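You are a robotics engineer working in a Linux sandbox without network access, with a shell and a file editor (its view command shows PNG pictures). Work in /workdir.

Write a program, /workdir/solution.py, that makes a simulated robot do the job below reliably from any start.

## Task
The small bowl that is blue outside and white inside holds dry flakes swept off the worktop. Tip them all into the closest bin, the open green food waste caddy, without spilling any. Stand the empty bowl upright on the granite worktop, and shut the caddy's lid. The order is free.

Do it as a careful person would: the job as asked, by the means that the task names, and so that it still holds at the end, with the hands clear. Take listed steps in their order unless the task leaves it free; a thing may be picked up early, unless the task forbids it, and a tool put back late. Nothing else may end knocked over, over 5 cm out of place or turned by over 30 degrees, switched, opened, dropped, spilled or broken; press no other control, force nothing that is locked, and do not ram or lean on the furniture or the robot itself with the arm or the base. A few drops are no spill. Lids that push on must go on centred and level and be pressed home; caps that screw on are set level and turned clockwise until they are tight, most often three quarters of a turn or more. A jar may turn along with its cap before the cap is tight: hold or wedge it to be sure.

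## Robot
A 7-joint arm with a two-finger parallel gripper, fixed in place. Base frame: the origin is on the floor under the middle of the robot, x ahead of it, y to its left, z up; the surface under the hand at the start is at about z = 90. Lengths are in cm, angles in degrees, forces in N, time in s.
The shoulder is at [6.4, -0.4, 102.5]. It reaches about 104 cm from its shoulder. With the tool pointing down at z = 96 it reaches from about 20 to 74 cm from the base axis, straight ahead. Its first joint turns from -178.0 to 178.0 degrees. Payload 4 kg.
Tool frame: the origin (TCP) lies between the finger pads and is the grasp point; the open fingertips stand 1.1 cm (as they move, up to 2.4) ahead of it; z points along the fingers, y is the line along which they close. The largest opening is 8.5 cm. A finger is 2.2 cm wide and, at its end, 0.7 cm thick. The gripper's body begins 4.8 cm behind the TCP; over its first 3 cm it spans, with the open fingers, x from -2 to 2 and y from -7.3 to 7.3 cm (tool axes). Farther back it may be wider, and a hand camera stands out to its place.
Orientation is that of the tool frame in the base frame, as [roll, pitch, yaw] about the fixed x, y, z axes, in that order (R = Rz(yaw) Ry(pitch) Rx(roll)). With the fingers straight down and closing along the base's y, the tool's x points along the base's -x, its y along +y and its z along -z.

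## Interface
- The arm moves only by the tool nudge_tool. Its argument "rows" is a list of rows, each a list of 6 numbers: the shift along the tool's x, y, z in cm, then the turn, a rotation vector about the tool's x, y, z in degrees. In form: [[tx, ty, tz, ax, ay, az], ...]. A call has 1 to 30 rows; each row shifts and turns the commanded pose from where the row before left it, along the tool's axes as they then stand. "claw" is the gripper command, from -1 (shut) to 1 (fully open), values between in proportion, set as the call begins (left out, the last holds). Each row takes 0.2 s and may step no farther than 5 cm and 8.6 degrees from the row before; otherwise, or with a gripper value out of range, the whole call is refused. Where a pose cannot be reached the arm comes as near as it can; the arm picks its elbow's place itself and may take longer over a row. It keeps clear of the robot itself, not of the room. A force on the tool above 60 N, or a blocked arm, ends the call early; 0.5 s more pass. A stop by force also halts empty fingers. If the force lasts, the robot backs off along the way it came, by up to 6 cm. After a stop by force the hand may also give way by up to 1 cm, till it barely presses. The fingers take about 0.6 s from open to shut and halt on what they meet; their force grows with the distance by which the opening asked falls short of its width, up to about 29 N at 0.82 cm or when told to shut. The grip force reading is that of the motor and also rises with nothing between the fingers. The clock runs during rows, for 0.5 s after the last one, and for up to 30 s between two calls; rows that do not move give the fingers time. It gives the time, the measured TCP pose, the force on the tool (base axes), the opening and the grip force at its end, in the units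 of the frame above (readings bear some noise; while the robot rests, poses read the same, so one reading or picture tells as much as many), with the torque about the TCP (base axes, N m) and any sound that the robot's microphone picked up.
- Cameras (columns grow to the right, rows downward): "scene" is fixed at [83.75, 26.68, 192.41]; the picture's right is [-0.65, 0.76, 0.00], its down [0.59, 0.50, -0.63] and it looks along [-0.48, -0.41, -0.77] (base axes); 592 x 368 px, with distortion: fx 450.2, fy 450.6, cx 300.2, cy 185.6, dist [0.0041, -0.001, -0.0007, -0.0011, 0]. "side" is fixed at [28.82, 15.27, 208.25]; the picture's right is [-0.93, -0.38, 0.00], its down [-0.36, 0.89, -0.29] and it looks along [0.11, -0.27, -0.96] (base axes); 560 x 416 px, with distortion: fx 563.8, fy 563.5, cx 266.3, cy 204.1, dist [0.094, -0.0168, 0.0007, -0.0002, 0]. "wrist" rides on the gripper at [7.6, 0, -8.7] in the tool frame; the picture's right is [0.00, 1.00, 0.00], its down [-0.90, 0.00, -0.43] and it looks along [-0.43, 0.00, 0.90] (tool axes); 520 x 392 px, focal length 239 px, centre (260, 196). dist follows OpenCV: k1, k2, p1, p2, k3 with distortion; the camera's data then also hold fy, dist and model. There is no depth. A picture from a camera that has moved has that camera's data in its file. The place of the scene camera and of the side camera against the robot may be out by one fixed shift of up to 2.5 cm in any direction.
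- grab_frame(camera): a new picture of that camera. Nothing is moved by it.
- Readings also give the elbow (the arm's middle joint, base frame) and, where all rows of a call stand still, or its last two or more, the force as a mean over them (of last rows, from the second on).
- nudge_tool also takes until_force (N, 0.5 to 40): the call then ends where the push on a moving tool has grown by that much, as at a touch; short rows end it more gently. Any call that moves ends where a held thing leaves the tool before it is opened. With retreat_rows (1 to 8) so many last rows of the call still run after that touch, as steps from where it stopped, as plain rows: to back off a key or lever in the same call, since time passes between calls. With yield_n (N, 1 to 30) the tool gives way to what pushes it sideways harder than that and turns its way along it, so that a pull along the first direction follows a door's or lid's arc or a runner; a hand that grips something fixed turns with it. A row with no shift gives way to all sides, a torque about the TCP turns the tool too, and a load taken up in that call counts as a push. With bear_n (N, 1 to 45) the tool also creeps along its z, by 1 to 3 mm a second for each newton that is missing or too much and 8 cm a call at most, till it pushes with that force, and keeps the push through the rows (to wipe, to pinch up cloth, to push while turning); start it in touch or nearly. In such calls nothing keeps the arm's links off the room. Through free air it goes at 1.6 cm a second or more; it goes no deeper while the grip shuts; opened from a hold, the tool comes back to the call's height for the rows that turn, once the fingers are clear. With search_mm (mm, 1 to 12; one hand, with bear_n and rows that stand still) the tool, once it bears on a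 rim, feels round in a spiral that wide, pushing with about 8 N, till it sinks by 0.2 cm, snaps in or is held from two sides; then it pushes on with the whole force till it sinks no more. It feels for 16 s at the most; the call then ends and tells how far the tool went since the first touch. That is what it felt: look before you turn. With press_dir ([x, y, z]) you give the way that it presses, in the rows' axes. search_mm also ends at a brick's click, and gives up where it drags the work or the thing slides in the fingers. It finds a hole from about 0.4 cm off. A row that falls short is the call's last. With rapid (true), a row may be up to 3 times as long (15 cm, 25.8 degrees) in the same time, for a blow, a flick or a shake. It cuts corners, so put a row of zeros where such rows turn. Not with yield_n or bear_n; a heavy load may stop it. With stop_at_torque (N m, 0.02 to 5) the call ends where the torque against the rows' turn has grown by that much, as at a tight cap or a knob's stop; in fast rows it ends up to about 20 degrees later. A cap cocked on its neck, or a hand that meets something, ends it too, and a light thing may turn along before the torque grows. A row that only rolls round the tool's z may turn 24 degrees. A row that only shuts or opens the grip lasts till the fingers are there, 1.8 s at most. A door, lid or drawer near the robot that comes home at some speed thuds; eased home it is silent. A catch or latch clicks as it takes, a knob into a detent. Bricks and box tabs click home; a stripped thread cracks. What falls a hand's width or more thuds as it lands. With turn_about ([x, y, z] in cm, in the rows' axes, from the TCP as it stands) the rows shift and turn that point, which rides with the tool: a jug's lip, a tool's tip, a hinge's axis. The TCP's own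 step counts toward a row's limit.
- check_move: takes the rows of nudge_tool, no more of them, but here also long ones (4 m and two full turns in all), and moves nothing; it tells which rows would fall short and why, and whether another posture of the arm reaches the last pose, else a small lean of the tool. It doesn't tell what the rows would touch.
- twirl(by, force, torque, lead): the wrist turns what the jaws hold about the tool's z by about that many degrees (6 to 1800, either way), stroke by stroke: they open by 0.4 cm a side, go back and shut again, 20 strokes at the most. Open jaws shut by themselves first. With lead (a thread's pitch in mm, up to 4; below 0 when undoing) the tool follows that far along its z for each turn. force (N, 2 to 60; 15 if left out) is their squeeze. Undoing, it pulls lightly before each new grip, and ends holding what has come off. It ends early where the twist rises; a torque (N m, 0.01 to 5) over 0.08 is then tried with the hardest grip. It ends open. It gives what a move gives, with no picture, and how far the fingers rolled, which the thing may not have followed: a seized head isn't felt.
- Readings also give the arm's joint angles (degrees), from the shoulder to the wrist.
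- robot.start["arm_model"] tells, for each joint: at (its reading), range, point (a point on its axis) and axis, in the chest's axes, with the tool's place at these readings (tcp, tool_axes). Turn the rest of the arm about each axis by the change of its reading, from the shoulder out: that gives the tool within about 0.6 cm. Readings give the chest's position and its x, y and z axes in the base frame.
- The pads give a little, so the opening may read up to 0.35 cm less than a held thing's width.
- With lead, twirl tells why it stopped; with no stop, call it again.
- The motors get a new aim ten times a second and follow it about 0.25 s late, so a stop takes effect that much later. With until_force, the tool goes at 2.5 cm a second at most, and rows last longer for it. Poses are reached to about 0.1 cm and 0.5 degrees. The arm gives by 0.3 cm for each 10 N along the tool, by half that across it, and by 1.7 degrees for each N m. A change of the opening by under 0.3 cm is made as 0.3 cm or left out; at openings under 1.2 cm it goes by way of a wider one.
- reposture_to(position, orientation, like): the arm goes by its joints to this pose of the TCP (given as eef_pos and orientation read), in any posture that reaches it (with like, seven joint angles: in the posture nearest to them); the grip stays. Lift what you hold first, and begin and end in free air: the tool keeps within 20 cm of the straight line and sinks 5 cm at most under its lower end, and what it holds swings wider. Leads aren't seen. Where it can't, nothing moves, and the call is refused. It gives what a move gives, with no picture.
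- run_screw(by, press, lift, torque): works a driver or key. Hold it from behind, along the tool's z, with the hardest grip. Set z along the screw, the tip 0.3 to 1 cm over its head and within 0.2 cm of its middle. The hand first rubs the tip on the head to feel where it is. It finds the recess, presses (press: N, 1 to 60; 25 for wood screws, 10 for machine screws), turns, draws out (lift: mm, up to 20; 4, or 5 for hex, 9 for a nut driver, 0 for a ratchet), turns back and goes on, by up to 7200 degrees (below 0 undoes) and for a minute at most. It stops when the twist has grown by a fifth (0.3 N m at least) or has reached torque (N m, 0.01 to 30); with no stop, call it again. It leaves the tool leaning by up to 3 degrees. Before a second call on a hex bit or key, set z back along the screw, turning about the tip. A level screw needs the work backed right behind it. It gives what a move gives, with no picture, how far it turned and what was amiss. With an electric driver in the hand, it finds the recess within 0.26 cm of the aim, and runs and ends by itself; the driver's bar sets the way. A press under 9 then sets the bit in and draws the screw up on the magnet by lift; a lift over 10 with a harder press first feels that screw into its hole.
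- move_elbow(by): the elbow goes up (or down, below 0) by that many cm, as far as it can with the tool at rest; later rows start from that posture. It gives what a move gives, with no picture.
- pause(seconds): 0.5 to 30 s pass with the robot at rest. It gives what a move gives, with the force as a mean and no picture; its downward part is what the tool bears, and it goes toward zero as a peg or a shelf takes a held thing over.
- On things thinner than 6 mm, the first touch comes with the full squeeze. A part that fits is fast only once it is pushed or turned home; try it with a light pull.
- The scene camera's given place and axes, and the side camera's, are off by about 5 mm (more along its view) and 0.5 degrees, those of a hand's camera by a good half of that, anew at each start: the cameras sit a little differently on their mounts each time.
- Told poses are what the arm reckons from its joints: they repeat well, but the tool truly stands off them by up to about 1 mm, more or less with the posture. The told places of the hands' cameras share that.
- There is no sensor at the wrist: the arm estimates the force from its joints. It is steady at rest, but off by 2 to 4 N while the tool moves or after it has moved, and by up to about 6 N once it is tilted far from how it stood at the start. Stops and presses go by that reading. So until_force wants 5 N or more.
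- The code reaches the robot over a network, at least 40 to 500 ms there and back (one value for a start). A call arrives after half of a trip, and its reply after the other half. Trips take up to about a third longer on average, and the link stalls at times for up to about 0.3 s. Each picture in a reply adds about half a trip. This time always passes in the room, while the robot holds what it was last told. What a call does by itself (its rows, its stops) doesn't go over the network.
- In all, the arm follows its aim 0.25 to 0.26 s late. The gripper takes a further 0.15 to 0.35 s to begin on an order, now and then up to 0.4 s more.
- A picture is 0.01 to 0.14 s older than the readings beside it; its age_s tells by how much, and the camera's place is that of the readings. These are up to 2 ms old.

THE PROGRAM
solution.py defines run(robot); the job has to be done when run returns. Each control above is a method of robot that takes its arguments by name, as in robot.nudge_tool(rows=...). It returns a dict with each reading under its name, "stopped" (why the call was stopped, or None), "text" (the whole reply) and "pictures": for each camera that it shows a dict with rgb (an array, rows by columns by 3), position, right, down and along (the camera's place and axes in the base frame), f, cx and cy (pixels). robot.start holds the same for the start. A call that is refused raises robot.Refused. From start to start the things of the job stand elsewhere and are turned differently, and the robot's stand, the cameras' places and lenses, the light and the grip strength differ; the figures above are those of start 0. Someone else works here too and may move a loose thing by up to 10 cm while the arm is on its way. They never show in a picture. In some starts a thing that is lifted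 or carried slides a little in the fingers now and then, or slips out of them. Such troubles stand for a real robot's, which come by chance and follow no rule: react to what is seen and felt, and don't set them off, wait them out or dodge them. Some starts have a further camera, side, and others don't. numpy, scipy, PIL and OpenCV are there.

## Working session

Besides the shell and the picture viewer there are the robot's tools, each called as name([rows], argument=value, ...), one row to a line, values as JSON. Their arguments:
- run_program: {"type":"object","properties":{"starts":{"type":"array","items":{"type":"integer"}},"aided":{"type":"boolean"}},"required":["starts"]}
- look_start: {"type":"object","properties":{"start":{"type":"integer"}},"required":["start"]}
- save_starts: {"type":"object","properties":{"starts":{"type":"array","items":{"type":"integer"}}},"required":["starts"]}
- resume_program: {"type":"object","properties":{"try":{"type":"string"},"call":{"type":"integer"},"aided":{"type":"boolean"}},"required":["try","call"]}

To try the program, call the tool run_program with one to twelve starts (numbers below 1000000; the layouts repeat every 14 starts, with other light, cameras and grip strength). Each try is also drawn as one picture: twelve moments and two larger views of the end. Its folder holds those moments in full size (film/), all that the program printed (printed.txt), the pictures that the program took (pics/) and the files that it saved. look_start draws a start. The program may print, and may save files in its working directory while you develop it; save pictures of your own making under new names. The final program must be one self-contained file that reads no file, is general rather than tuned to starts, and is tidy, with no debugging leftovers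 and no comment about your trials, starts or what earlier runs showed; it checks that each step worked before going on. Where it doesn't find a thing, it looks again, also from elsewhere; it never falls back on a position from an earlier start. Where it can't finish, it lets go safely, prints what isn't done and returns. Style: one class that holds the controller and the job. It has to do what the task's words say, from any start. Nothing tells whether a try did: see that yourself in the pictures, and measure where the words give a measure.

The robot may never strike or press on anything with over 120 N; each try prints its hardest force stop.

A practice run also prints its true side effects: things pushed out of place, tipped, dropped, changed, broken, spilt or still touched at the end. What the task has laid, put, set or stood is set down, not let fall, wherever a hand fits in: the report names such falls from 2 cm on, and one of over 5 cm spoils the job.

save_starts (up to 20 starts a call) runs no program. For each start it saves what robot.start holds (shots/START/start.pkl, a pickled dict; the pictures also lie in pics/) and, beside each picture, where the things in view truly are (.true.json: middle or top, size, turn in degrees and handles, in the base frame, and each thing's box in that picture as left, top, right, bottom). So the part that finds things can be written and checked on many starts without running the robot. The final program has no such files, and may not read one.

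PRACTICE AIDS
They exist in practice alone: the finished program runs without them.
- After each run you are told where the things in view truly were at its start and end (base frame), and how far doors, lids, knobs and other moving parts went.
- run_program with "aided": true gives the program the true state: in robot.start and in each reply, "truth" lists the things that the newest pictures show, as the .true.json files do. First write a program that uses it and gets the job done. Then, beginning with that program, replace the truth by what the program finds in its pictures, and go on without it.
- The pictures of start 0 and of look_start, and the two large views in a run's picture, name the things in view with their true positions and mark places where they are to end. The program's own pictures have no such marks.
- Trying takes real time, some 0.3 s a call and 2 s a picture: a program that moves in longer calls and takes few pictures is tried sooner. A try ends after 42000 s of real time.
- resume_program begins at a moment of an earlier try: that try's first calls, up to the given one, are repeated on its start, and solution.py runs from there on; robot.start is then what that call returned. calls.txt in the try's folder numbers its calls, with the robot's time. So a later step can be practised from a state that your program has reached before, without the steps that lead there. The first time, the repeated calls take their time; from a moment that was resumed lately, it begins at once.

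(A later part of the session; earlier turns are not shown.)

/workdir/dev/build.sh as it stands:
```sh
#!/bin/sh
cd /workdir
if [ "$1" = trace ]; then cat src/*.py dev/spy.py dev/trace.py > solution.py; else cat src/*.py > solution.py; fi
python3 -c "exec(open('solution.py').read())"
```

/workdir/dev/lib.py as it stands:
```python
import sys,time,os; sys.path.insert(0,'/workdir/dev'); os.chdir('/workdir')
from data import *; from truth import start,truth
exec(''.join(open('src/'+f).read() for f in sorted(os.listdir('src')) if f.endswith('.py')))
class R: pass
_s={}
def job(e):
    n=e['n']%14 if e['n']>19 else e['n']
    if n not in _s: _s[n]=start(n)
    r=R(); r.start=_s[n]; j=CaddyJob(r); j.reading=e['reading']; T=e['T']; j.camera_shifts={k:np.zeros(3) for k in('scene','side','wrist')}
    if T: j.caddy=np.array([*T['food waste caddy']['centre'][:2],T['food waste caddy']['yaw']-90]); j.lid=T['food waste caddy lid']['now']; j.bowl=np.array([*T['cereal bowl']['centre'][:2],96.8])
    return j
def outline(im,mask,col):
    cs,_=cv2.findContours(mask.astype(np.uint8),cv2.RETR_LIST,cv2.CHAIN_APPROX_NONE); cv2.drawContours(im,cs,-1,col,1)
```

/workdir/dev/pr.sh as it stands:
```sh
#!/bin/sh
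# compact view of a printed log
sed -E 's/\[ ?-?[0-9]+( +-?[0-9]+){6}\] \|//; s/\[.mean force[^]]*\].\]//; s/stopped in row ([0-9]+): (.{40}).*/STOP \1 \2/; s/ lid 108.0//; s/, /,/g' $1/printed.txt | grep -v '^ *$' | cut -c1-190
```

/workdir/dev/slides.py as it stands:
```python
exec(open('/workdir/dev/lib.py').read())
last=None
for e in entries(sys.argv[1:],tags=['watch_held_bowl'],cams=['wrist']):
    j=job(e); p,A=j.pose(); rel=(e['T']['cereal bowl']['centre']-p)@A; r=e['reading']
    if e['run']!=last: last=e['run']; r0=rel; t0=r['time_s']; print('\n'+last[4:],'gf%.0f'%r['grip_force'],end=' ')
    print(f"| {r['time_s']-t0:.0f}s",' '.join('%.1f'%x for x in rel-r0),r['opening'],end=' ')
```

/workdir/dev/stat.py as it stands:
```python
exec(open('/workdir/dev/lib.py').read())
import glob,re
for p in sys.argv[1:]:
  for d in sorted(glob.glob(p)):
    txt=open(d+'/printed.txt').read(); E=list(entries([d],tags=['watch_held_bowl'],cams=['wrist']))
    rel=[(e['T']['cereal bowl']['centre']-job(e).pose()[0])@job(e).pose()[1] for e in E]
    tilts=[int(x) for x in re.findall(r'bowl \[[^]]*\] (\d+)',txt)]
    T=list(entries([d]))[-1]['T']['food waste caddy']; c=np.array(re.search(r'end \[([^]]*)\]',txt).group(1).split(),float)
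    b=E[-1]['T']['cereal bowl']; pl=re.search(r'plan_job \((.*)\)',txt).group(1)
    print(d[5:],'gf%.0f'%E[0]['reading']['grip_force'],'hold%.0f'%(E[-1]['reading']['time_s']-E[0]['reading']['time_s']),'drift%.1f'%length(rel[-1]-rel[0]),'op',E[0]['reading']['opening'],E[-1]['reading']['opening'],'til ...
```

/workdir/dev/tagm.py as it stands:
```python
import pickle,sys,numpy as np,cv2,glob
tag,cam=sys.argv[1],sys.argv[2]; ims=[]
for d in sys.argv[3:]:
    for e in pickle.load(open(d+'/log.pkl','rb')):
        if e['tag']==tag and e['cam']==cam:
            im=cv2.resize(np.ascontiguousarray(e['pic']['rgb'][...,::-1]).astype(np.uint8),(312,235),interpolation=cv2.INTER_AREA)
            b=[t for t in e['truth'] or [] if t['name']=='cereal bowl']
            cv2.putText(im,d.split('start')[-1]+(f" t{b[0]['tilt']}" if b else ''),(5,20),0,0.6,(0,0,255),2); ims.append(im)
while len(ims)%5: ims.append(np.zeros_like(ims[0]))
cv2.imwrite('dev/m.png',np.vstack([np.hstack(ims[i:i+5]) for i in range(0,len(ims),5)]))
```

run_program(starts=[133,134,135,136,137,138,139,140,141,142,144,145], aided=true)

```text
start 133: the program ran to its end; ended at 104 s after 78 calls; force stops 0; side effects: none; picture: runs/026_start133/film.png
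truly, at the start (base frame, cm): cereal bowl middle [64.4, -39.0, 93.4], turned 4.0 degrees; food waste caddy middle [65.0, -10.1, 99.4], turned 3.0 degrees; island worktop top [102.0, 18.0, 90.0], turned -90.0 degrees; food waste caddy lid middle [64.2, 2.9, 117.9], turned to 108.0 degrees (shut 0.0, open 108.0); food waste caddy handle middle [64.5, -0.8, 105.3], turned to -94.0 degrees (shut -94.0, open 94.0); tall glass middle [85.4, -29.0, 97.5], turned -90.0 degrees; tall glass middle [77.4, -40.0, 97.5], turned -90.0 degrees
truly, at the end (base frame, cm): cereal bowl middle [64.4, -39.0, 93.4], turned 6.0 degrees; food waste caddy middle [65.0, -10.1, 99.4], turned 3.0 degrees; island worktop top [102.0, 18.0, 90.0], turned -90.0 degrees; food waste caddy lid middle [65.0, -10.2, 109.5], turned to -0.0 degrees (shut 0.0, open 108.0); food waste caddy handle middle [64.5, -0.8, 105.3], turned to -94.0 degrees (shut -94.0, open 94.0)
truly, parts that move: food waste caddy lid turns from 0 (shut) to 108 (open) degrees: 108 at the start, -0 to 108 on the way, -0 at the end; food waste caddy handle turns from -94 (shut) to 94 (open) degrees: -94 at the start, -94 to -94 on the way, -94 at the end; dial turns from 0 (shut) to 355 (open) degrees: 0 at the start, 0 to 0 on the way, 0 at the end; kitchen scale tare button slides from 0 (shut) to 2 (open) mm: -0 at the start, -0 to -0 on the way, -0 at the end

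start 134: the program ran to its end; ended at 111 s after 78 calls; force stops 0; side effects: none; picture: runs/026_start134/film.png
truly, at the start (base frame, cm): cereal bowl middle [66.5, -49.9, 93.4], turned -107.0 degrees; food waste caddy middle [63.7, -16.2, 99.4], turned 78.0 degrees; island worktop top [102.0, 23.0, 90.0], turned -90.0 degrees; food waste caddy lid middle [51.0, -13.5, 117.9], turned to 108.0 degrees (shut 0.0, open 108.0); food waste caddy handle middle [54.6, -14.2, 105.3], turned to -94.0 degrees (shut -94.0, open 94.0)
truly, at the end (base frame, cm): cereal bowl middle [66.9, -49.9, 93.4], turned -108.0 degrees; food waste caddy middle [63.7, -16.2, 99.4], turned 78.0 degrees; island worktop top [102.0, 23.0, 90.0], turned -90.0 degrees; food waste caddy lid middle [63.8, -16.2, 109.5], turned to -0.0 degrees (shut 0.0, open 108.0); food waste caddy handle middle [54.6, -14.2, 105.3], turned to -94.0 degrees (shut -94.0, open 94.0)
truly, parts that move: food waste caddy lid turns from 0 (shut) to 108 (open) degrees: 108 at the start, -0 to 108 on the way, -0 at the end; food waste caddy handle turns from -94 (shut) to 94 (open) degrees: -94 at the start, -94 to -94 on the way, -94 at the end; dial turns from 0 (shut) to 355 (open) degrees: 0 at the start, 0 to 0 on the way, 0 at the end; kitchen scale tare button slides from 0 (shut) to 2 (open) mm: -0 at the start, -0 to -0 on the way, -0 at the end; top island storage unit drawer slides from 0 (shut) to 475 (open) mm: 0 at the start, 0 to 0 on the way, 0 at the end

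start 135: the program ran to its end; ended at 116 s after 77 calls; force stops 0; side effects: none; picture: runs/026_start135/film.png
truly, at the start (base frame, cm): cereal bowl middle [63.5, -49.9, 93.4], turned 61.0 degrees; food waste caddy middle [56.5, -22.6, 99.4], turned -21.0 degrees; island worktop top [102.0, 18.0, 90.0], turned -90.0 degrees; food waste caddy lid middle [61.3, -10.5, 117.9], turned to 108.0 degrees (shut 0.0, open 108.0); food waste caddy handle middle [59.9, -13.9, 105.3], turned to -94.0 degrees (shut -94.0, open 94.0)
truly, at the end (base frame, cm): cereal bowl middle [64.2, -49.8, 93.4], turned 60.0 degrees; food waste caddy middle [56.5, -22.6, 99.4], turned -21.0 degrees; island worktop top [102.0, 18.0, 90.0], turned -90.0 degrees; food waste caddy lid middle [56.5, -22.7, 109.5], turned to -0.0 degrees (shut 0.0, open 108.0); food waste caddy handle middle [59.9, -13.9, 105.3], turned to -94.0 degrees (shut -94.0, open 94.0)
truly, parts that move: food waste caddy lid turns from 0 (shut) to 108 (open) degrees: 108 at the start, -0 to 108 on the way, -0 at the end; food waste caddy handle turns from -94 (shut) to 94 (open) degrees: -94 at the start, -94 to -94 on the way, -94 at the end; dial turns from 0 (shut) to 355 (open) degrees: 0 at the start, 0 to 0 on the way, 0 at the end; top island storage unit drawer slides from 0 (shut) to 475 (open) mm: 0 at the start, 0 to 0 on the way, 0 at the end; kitchen scale tare button slides from 0 (shut) to 2 (open) mm: -0 at the start, -0 to -0 on the way, -0 at the end; second island storage unit drawer slides from 0 (shut) to 475 (open) mm: 0 at the start, 0 to 0 on the way, 0 at the end

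start 136: the program ran to its end; ended at 109 s after 79 calls; force stops 0; side effects: none; picture: runs/026_start136/film.png
truly, at the start (base frame, cm): cereal bowl middle [63.4, -22.1, 93.4], turned -86.0 degrees; food waste caddy middle [56.5, 5.4, 99.4], turned 17.0 degrees; island worktop top [102.0, 23.0, 90.0], turned -90.0 degrees; food waste caddy lid middle [52.8, 17.9, 117.9], turned to 108.0 degrees (shut 0.0, open 108.0); food waste caddy handle middle [53.8, 14.4, 105.3], turned to -94.0 degrees (shut -94.0, open 94.0)
truly, at the end (base frame, cm): cereal bowl middle [62.9, -22.2, 93.4], turned -91.0 degrees; food waste caddy middle [56.5, 5.4, 99.4], turned 17.0 degrees; island worktop top [102.0, 23.0, 90.0], turned -90.0 degrees; food waste caddy lid middle [56.5, 5.3, 109.5], turned to -0.0 degrees (shut 0.0, open 108.0); food waste caddy handle middle [53.8, 14.4, 105.3], turned to -94.0 degrees (shut -94.0, open 94.0)
truly, parts that move: food waste caddy lid turns from 0 (shut) to 108 (open) degrees: 108 at the start, -0 to 108 on the way, -0 at the end; food waste caddy handle turns from -94 (shut) to 94 (open) degrees: -94 at the start, -94 to -94 on the way, -94 at the end; top island storage unit drawer slides from 0 (shut) to 475 (open) mm: 0 at the start, 0 to 0 on the way, 0 at the end; second island storage unit drawer slides from 0 (shut) to 475 (open) mm: 0 at the start, 0 to 0 on the way, 0 at the end

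start 137: the program ran to its end; ended at 120 s after 84 calls; force stops 0; side effects: none; picture: runs/026_start137/film.png
truly, at the start (base frame, cm): cereal bowl middle [54.6, -46.0, 93.4], turned 0.0 degrees; food waste caddy middle [63.8, -7.8, 99.4], turned 101.0 degrees; food waste caddy lid middle [51.0, -10.4, 117.9], turned to 108.0 degrees (shut 0.0, open 108.0); food waste caddy handle middle [54.6, -9.6, 105.3], turned to -94.0 degrees (shut -94.0, open 94.0); banana peel middle [83.2, 28.4, 93.6], turned -90.0 degrees; foot end of the peeled banana middle [83.8, 24.2, 94.2], turned 104.0 degrees
truly, at the end (base frame, cm): cereal bowl middle [54.6, -45.8, 93.4], turned -7.0 degrees; food waste caddy middle [63.8, -7.8, 99.4], turned 101.0 degrees; food waste caddy lid middle [63.9, -7.8, 109.5], turned to -0.0 degrees (shut 0.0, open 108.0); food waste caddy handle middle [54.6, -9.6, 105.3], turned to -94.0 degrees (shut -94.0, open 94.0)
truly, parts that move: food waste caddy lid turns from 0 (shut) to 108 (open) degrees: 108 at the start, -0 to 108 on the way, -0 at the end; food waste caddy handle turns from -94 (shut) to 94 (open) degrees: -94 at the start, -94 to -94 on the way, -94 at the end; dial turns from 0 (shut) to 355 (open) degrees: 0 at the start, 0 to 0 on the way, 0 at the end; peeler swivel turns from -30 (shut) to 30 (open) degrees: 18.7 at the start, 18.7 to 18.7 on the way, 18.7 at the end

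start 138: the program ran to its end; ended at 98 s after 77 calls; force stops 0; side effects: none; picture: runs/026_start138/film.png
truly, at the start (base frame, cm): cereal bowl middle [54.9, -27.8, 93.4], turned 90.0 degrees; food waste caddy middle [52.4, 8.8, 99.4], turned 106.0 degrees; island worktop top [97.0, 28.0, 90.0], turned -90.0 degrees; food waste caddy lid middle [39.9, 5.2, 117.9], turned to 108.0 degrees (shut 0.0, open 108.0); food waste caddy handle middle [43.4, 6.2, 105.3], turned to -94.0 degrees (shut -94.0, open 94.0); tall glass middle [79.0, -26.8, 97.5], turned -90.0 degrees; top island storage unit drawer middle [65.2, -27.0, 78.0], slid to 0.0 (shut 0.0, open 47.5); dial middle [76.0, -44.8, 94.8], turned to 0.0 degrees (shut 0.0, open 355.0); kitchen timer middle [76.0, -44.8, 91.7], turned -80.0 degrees
truly, at the end (base frame, cm): cereal bowl middle [55.3, -28.5, 93.4], turned 87.0 degrees; food waste caddy middle [52.4, 8.8, 99.4], turned 106.0 degrees; island worktop top [97.0, 28.0, 90.0], turned -90.0 degrees; food waste caddy lid middle [52.5, 8.8, 109.5], turned to -0.0 degrees (shut 0.0, open 108.0); food waste caddy handle middle [43.4, 6.2, 105.3], turned to -94.0 degrees (shut -94.0, open 94.0)
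truly, parts that move: food waste caddy lid turns from 0 (shut) to 108 (open) degrees: 108 at the start, -0 to 108 on the way, -0 at the end; food waste caddy handle turns from -94 (shut) to 94 (open) degrees: -94 at the start, -94 to -94 on the way, -94 at the end; top island storage unit drawer slides from 0 (shut) to 475 (open) mm: 0 at the start, 0 to 0 on the way, 0 at the end; dial turns from 0 (shut) to 355 (open) degrees: 0 at the start, 0 to 0 on the way, 0 at the end; kitchen scale tare button slides from 0 (shut) to 2 (open) mm: -0 at the start, -0 to -0 on the way, -0 at the end

start 139: the program ran to its end; ended at 106 s after 83 calls; force stops 0; side effects: none; picture: runs/026_start139/film.png
truly, at the start (base frame, cm): cereal bowl middle [58.8, -49.2, 93.4], turned 39.0 degrees; food waste caddy middle [57.0, -12.6, 99.4], turned -154.0 degrees; island worktop top [102.0, 18.0, 90.0], turned -90.0 degrees; food waste caddy lid middle [62.8, -24.3, 117.9], turned to 108.0 degrees (shut 0.0, open 108.0); food waste caddy handle middle [61.1, -21.0, 105.3], turned to -94.0 degrees (shut -94.0, open 94.0); banana peel middle [88.2, 23.4, 93.6], turned -90.0 degrees
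truly, at the end (base frame, cm): cereal bowl middle [58.8, -49.4, 93.4], turned 36.0 degrees; food waste caddy middle [57.0, -12.6, 99.4], turned -154.0 degrees; island worktop top [102.0, 18.0, 90.0], turned -90.0 degrees; food waste caddy lid middle [56.9, -12.5, 109.5], turned to -0.0 degrees (shut 0.0, open 108.0); food waste caddy handle middle [61.1, -21.0, 105.3], turned to -94.0 degrees (shut -94.0, open 94.0)
truly, parts that move: food waste caddy lid turns from 0 (shut) to 108 (open) degrees: 108 at the start, -0 to 108 on the way, -0 at the end; food waste caddy handle turns from -94 (shut) to 94 (open) degrees: -94 at the start, -94 to -94 on the way, -94 at the end; dial turns from 0 (shut) to 355 (open) degrees: 0 at the start, 0 to 0 on the way, 0 at the end; top island storage unit drawer slides from 0 (shut) to 475 (open) mm: 0 at the start, 0 to 0 on the way, 0 at the end; kitchen scale tare button slides from 0 (shut) to 2 (open) mm: -0 at the start, -0 to -0 on the way, -0 at the end; second island storage unit drawer slides from 0 (shut) to 475 (open) mm: 0 at the start, 0 to 0 on the way, 0 at the end

start 140: the program ran to its end; ended at 108 s after 78 calls; force stops 0; side effects: none; picture: runs/026_start140/film.png
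truly, at the start (base frame, cm): cereal bowl middle [60.4, -28.8, 93.4], turned -7.0 degrees; food waste caddy middle [50.2, 4.3, 99.4], turned 103.0 degrees; island worktop top [97.0, 23.0, 90.0], turned -90.0 degrees; food waste caddy lid middle [37.5, 1.3, 117.9], turned to 108.0 degrees (shut 0.0, open 108.0); food waste caddy handle middle [41.1, 2.1, 105.3], turned to -94.0 degrees (shut -94.0, open 94.0); carrot top middle [87.4, 4.5, 90.9], turned -91.0 degrees; carrot peeling middle [88.1, -0.7, 90.7], turned -88.0 degrees; vegetable peeler middle [90.7, -4.0, 94.3], turned -150.0 degrees; tall glass middle [79.0, -30.7, 97.5], turned -90.0 degrees; tall glass middle [87.0, -19.7, 97.5], turned -90.0 degrees
truly, at the end (base frame, cm): cereal bowl middle [60.8, -28.9, 93.4], turned -7.0 degrees; food waste caddy middle [50.1, 4.3, 99.4], turned 103.0 degrees; island worktop top [97.0, 23.0, 90.0], turned -90.0 degrees; food waste caddy lid middle [50.2, 4.3, 109.5], turned to -0.0 degrees (shut 0.0, open 108.0); food waste caddy handle middle [41.0, 2.1, 105.3], turned to -94.0 degrees (shut -94.0, open 94.0)
truly, parts that move: food waste caddy lid turns from 0 (shut) to 108 (open) degrees: 108 at the start, -0 to 108 on the way, -0 at the end; food waste caddy handle turns from -94 (shut) to 94 (open) degrees: -94 at the start, -94 to -94 on the way, -94 at the end; dial turns from 0 (shut) to 355 (open) degrees: 0 at the start, 0 to 0 on the way, 0 at the end; top island storage unit drawer slides from 0 (shut) to 475 (open) mm: 0 at the start, 0 to 0 on the way, 0 at the end; kitchen scale tare button slides from 0 (shut) to 2 (open) mm: -0 at the start, -0 to -0 on the way, -0 at the end; second island storage unit drawer slides from 0 (shut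) to 475 (open) mm: 0 at the start, 0 to 0 on the way, 0 at the end

start 141: the program ran to its end; ended at 137 s after 71 calls; force stops 0; side effects: none; picture: runs/026_start141/film.png
truly, at the start (base frame, cm): cereal bowl middle [67.0, -45.4, 93.4], turned 37.0 degrees; food waste caddy middle [70.2, -18.2, 99.4], turned 110.0 degrees; food waste caddy lid middle [57.9, -22.6, 117.9], turned to 108.0 degrees (shut 0.0, open 108.0); food waste caddy handle middle [61.4, -21.3, 105.3], turned to -94.0 degrees (shut -94.0, open 94.0)
truly, at the end (base frame, cm): cereal bowl middle [66.1, -45.7, 93.4], turned 42.0 degrees; food waste caddy middle [70.2, -18.2, 99.4], turned 110.0 degrees; food waste caddy lid middle [70.3, -18.2, 109.5], turned to -0.0 degrees (shut 0.0, open 108.0); food waste caddy handle middle [61.4, -21.3, 105.3], turned to -94.0 degrees (shut -94.0, open 94.0)
truly, parts that move: food waste caddy lid turns from 0 (shut) to 108 (open) degrees: 108 at the start, -0 to 108 on the way, -0 at the end; food waste caddy handle turns from -94 (shut) to 94 (open) degrees: -94 at the start, -94 to -94 on the way, -94 at the end; dial turns from 0 (shut) to 355 (open) degrees: 0 at the start, 0 to 0 on the way, 0 at the end; top island storage unit drawer slides from 0 (shut) to 475 (open) mm: 0 at the start, 0 to 0 on the way, 0 at the end; kitchen scale tare button slides from 0 (shut) to 2 (open) mm: -0 at the start, -0 to -0 on the way, -0 at the end

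start 142: the program ran to its end; ended at 115 s after 78 calls; force stops 0; side effects: none; picture: runs/026_start142/film.png
truly, at the start (base frame, cm): cereal bowl middle [61.6, -40.3, 93.4], turned 110.0 degrees; food waste caddy middle [59.5, -9.2, 99.4], turned 81.0 degrees; island worktop top [107.0, 23.0, 90.0], turned -90.0 degrees; food waste caddy lid middle [46.6, -7.2, 117.9], turned to 108.0 degrees (shut 0.0, open 108.0); food waste caddy handle middle [50.3, -7.7, 105.3], turned to -94.0 degrees (shut -94.0, open 94.0)
truly, at the end (base frame, cm): cereal bowl middle [61.5, -40.5, 93.4], turned 109.0 degrees; food waste caddy middle [59.5, -9.2, 99.4], turned 81.0 degrees; island worktop top [107.0, 23.0, 90.0], turned -90.0 degrees; food waste caddy lid middle [59.6, -9.2, 109.5], turned to -0.0 degrees (shut 0.0, open 108.0); food waste caddy handle middle [50.3, -7.7, 105.3], turned to -94.0 degrees (shut -94.0, open 94.0)
truly, parts that move: food waste caddy lid turns from 0 (shut) to 108 (open) degrees: 108 at the start, -0 to 108 on the way, -0 at the end; food waste caddy handle turns from -94 (shut) to 94 (open) degrees: -94 at the start, -94 to -94 on the way, -94 at the end; dial turns from 0 (shut) to 355 (open) degrees: 0 at the start, 0 to 0 on the way, 0 at the end; top island storage unit drawer slides from 0 (shut) to 475 (open) mm: 0 at the start, 0 to 0 on the way, 0 at the end; kitchen scale tare button slides from 0 (shut) to 2 (open) mm: -0 at the start, -0 to -0 on the way, -0 at the end; second island storage unit drawer slides from 0 (shut) to 475 (open) mm: 0 at the start, 0 to 0 on the way, 0 at the end

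start 144: the program ran to its end; ended at 113 s after 83 calls; force stops 0; side effects: none; picture: runs/026_start144/film.png
truly, at the start (base frame, cm): cereal bowl middle [66.9, -33.7, 93.4], turned -36.0 degrees; food waste caddy middle [63.0, 12.9, 99.4], turned -11.0 degrees; island worktop top [107.0, 23.0, 90.0], turned -90.0 degrees; food waste caddy lid middle [65.5, 25.7, 117.9], turned to 108.0 degrees (shut 0.0, open 108.0); food waste caddy handle middle [64.8, 22.1, 105.3], turned to -94.0 degrees (shut -94.0, open 94.0)
truly, at the end (base frame, cm): cereal bowl middle [67.2, -33.3, 93.4], turned -32.0 degrees; food waste caddy middle [63.0, 12.9, 99.4], turned -11.0 degrees; island worktop top [107.0, 23.0, 90.0], turned -90.0 degrees; food waste caddy lid middle [63.0, 12.8, 109.5], turned to -0.0 degrees (shut 0.0, open 108.0); food waste caddy handle middle [64.8, 22.1, 105.3], turned to -94.0 degrees (shut -94.0, open 94.0)
truly, parts that move: food waste caddy lid turns from 0 (shut) to 108 (open) degrees: 108 at the start, -0 to 108 on the way, -0 at the end; food waste caddy handle turns from -94 (shut) to 94 (open) degrees: -94 at the start, -94 to -94 on the way, -94 at the end; top island storage unit drawer slides from 0 (shut) to 475 (open) mm: 0 at the start, 0 to 0 on the way, 0 at the end; dial turns from 0 (shut) to 355 (open) degrees: 0 at the start, 0 to 0 on the way, 0 at the end; second island storage unit drawer slides from 0 (shut) to 475 (open) mm: 0 at the start, 0 to 0 on the way, 0 at the end

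start 145: the program ran to its end; ended at 114 s after 72 calls; force stops 0; side effects: none; picture: runs/026_start145/film.png
truly, at the start (base frame, cm): cereal bowl middle [64.1, -26.2, 93.4], turned 12.0 degrees; food waste caddy middle [64.7, -1.7, 99.4], turned 69.0 degrees; island worktop top [102.0, 28.0, 90.0], turned -90.0 degrees; food waste caddy lid middle [52.6, 3.0, 117.9], turned to 108.0 degrees (shut 0.0, open 108.0); food waste caddy handle middle [56.0, 1.7, 105.3], turned to -94.0 degrees (shut -94.0, open 94.0)
truly, at the end (base frame, cm): cereal bowl middle [65.0, -26.6, 93.4], turned -1.0 degrees; food waste caddy middle [64.7, -1.7, 99.4], turned 69.0 degrees; island worktop top [102.0, 28.0, 90.0], turned -90.0 degrees; food waste caddy lid middle [64.8, -1.7, 109.5], turned to -0.0 degrees (shut 0.0, open 108.0); food waste caddy handle middle [56.0, 1.7, 105.3], turned to -94.0 degrees (shut -94.0, open 94.0)
truly, parts that move: food waste caddy lid turns from 0 (shut) to 108 (open) degrees: 108 at the start, -0 to 108 on the way, -0 at the end; food waste caddy handle turns from -94 (shut) to 94 (open) degrees: -94 at the start, -94 to -94 on the way, -94 at the end; dial turns from 0 (shut) to 355 (open) degrees: 0 at the start, 0 to 0 on the way, 0 at the end; top island storage unit drawer slides from 0 (shut) to 475 (open) mm: 0 at the start, 0 to 0 on the way, 0 at the end; kitchen scale tare button slides from 0 (shut) to 2 (open) mm: -0 at the start, -0 to -0 on the way, -0 at the end; second island storage unit drawer slides from 0 (shut) to 475 (open) mm: 0 at the start, 0 to 0 on the way, 0 at the end
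```

```bash
cd /workdir && dev/build.sh; export OMP_NUM_THREADS=1; python3 dev/stat.py "runs/$(ls runs | tail -1 | cut -c1-3)*"
```

```text
026_start133 gf42 hold28 drift0.0 op 1.12 1.12 tilt 128 rel z0.4 t6 cerr0.0 1 cm 0 sl 0 tips 1 slant=38 lip=1.5  5.30
026_start134 gf38 hold30 drift0.4 op 1.19 1.16 tilt 132 rel z0.2 t4 cerr1.2 1 cm 0 sl 1 tips 1 slant=27 lip=-17  3.80
026_start135 gf39 hold32 drift0.4 op 1.29 1.24 tilt 132 rel z0.2 t3 cerr0.3 1 cm 0 sl 0 tips 1 slant=37 lip=-3.8  5.69
026_start136 gf20 hold29 drift2.7 op 1.28 0.6 tilt 118 rel z0.1 t2 cerr0.1 0 cm 0 sl 1 tips 1 slant=36 lip=3.9  5.37
026_start137 gf25 hold38 drift0.7 op 1.29 1.05 tilt 130 rel z0.1 t1 cerr1.0 6 cm 0 sl 2 tips 1 slant=27 lip=-4.2  4.47
026_start138 gf23 hold29 drift0.6 op 1.1 1.06 tilt 132 rel z0.4 t7 cerr0.1 0 cm 0 sl 0 tips 1 slant=20 lip=-15  3.62
026_start139 gf38 hold32 drift0.0 op 1.29 1.29 tilt 134 rel z0.1 t2 cerr0.6 -0 cm 0 sl 0 tips 1 slant=22 lip=-16  4.10
026_start140 gf39 hold30 drift0.3 op 1.27 1.25 tilt 133 rel z0.2 t3 cerr0.7 -1 cm 0 sl 0 tips 1 slant=22 lip=-26  3.86
026_start141 gf28 hold37 drift0.1 op 1.12 1.12 tilt 134 rel z0.2 t4 cerr0.1 -4 cm 0 sl 1 tips 1 slant=36 lip=-1.3  5.35
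026_start142 gf35 hold30 drift0.3 op 1.2 1.15 tilt 132 rel z0.1 t2 cerr0.6 -0 cm 0 sl 0 tips 1 slant=21 lip=-14  3.44
026_start144 gf22 hold32 drift0.2 op 1.25 1.15 tilt 131 rel z0.2 t4 cerr0.7 -0 cm 0 sl 1 tips 1 slant=24 lip=4.0  5.32
026_start145 gf23 hold30 drift0.6 op 1.29 1.05 tilt 129 rel z0.4 t7 cerr0.3 -0 cm 0 sl 0 tips 1 slant=27 lip=-18  4.32
```

```bash
cd /workdir; export OMP_NUM_THREADS=1; dev/pr.sh runs/026_start136 | sed -n '/plan_job/p;/>> pick_bowl/,/>> flakes_left/p' | sed -E 's/F \[[^]]*\] //'; python3 dev/slides.py runs/026_start136; python3 dev/tagm.py watch_held_bowl wrist runs/026_start136
```

```text
   # plan_job (side=1.0 heading=-14 slant=36 swivel=55 lip=3.9 twist=-72 veer=8.2 hover=5.0 gap=4.3 aim_x=-0.1 aim_y=-1.0 round=-3.1 lift_x=-0.4 lift_y=1.2 sway=17,5.37)
>> pick_bowl
  nudge 35.3 [54.09,-19.13,101.45] op 4.0 0.0  bowl [63.4,-22.1,93.4] 0  
   # watch_standing_bowl 0.17
  nudge 37.6 [56.21,-19.82,95.89] op 4.0 0.1  bowl [63.4,-22.1,93.4] 0  
   # watch_standing_bowl 0.12
  nudge 39.2 [56.22,-19.83,95.9] op 1.28 20.9  bowl [63.2,-22.1,93.5] 2  
  nudge 41.9 [55.77,-18.55,114.84] op 1.28 20.3  bowl [62.8,-20.8,112.5] 2  
   # fit_held_bowl (([-7.1 -0.6 -1.2],..),0.79)
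>> pour
   # revise_plan 2.60
  nudge 45.3 [40.77,6.95,123.9] op 1.28 20.7  bowl [48.1,6.0,121.1] 3  
   # fit_held_bowl (([-7.4 -0.6 -0.6],..),0.72)
>> tip
  nudge 49.3 [48.64,9.42,127.36] op 1.2 20.8  bowl [50.4,8.8,119.8] 55  
   # fit_held_bowl (([-7.4 -0.6 -0.4],..),0.80)
  nudge 55.1 [57.44,-4.21,124.13] op 1.2 20.7  bowl [56.3,1.6,119.6] 118  
  nudge 56.5 [57.42,-4.04,124.06] op 1.2 21.0  bowl [56.3,1.7,119.6] 118  
  nudge 61.8 [40.86,6.99,124.04] op 1.12 20.3  bowl [48.4,6.3,121.2] 4  
   # fit_held_bowl (([-7.1 -0.6 -0.5],..),0.72)
>> put_back
   # revise_plan 1.57
  nudge 64.9 [55.8,-18.85,115.07] op 0.64 20.5  bowl [62.6,-20.6,109.9] 9  
   # fit_held_bowl (([-7.9 -0.6  1. ],..),0.76)
   # watch_held_bowl True
   # revise_plan 1.59
  nudge 67.7 [55.58,-19.48,100.26] op 0.64 20.7  bowl [62.8,-22.1,96.1] 2  
  nudge 71.2 [55.58,-19.5,97.36] op 0.6 20.5  bowl [62.9,-22.3,93.5] 2 STOP 14 the force on the tool changed by as much
   # fit_held_bowl (([-7.5 -0.6  0.3],..),0.75)
  nudge 72.8 [55.61,-19.54,97.41] op 4.0 0.1  bowl [62.9,-22.2,93.4] 0  
  nudge 75.6 [55.28,-18.36,116.45] op 4.0 0.1  bowl [62.9,-22.2,93.4] 0  
>> flakes_left

start136 gf20 | 0s 0.0 0.0 0.0 1.28 | 3s -0.1 -0.3 0.5 1.28 | 7s 0.3 0.1 0.2 1.2 | 20s 0.1 0.0 0.6 1.12 | 23s -1.2 -1.3 2.3 0.64 | 29s -1.2 -1.1 2.2 0.6 
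```

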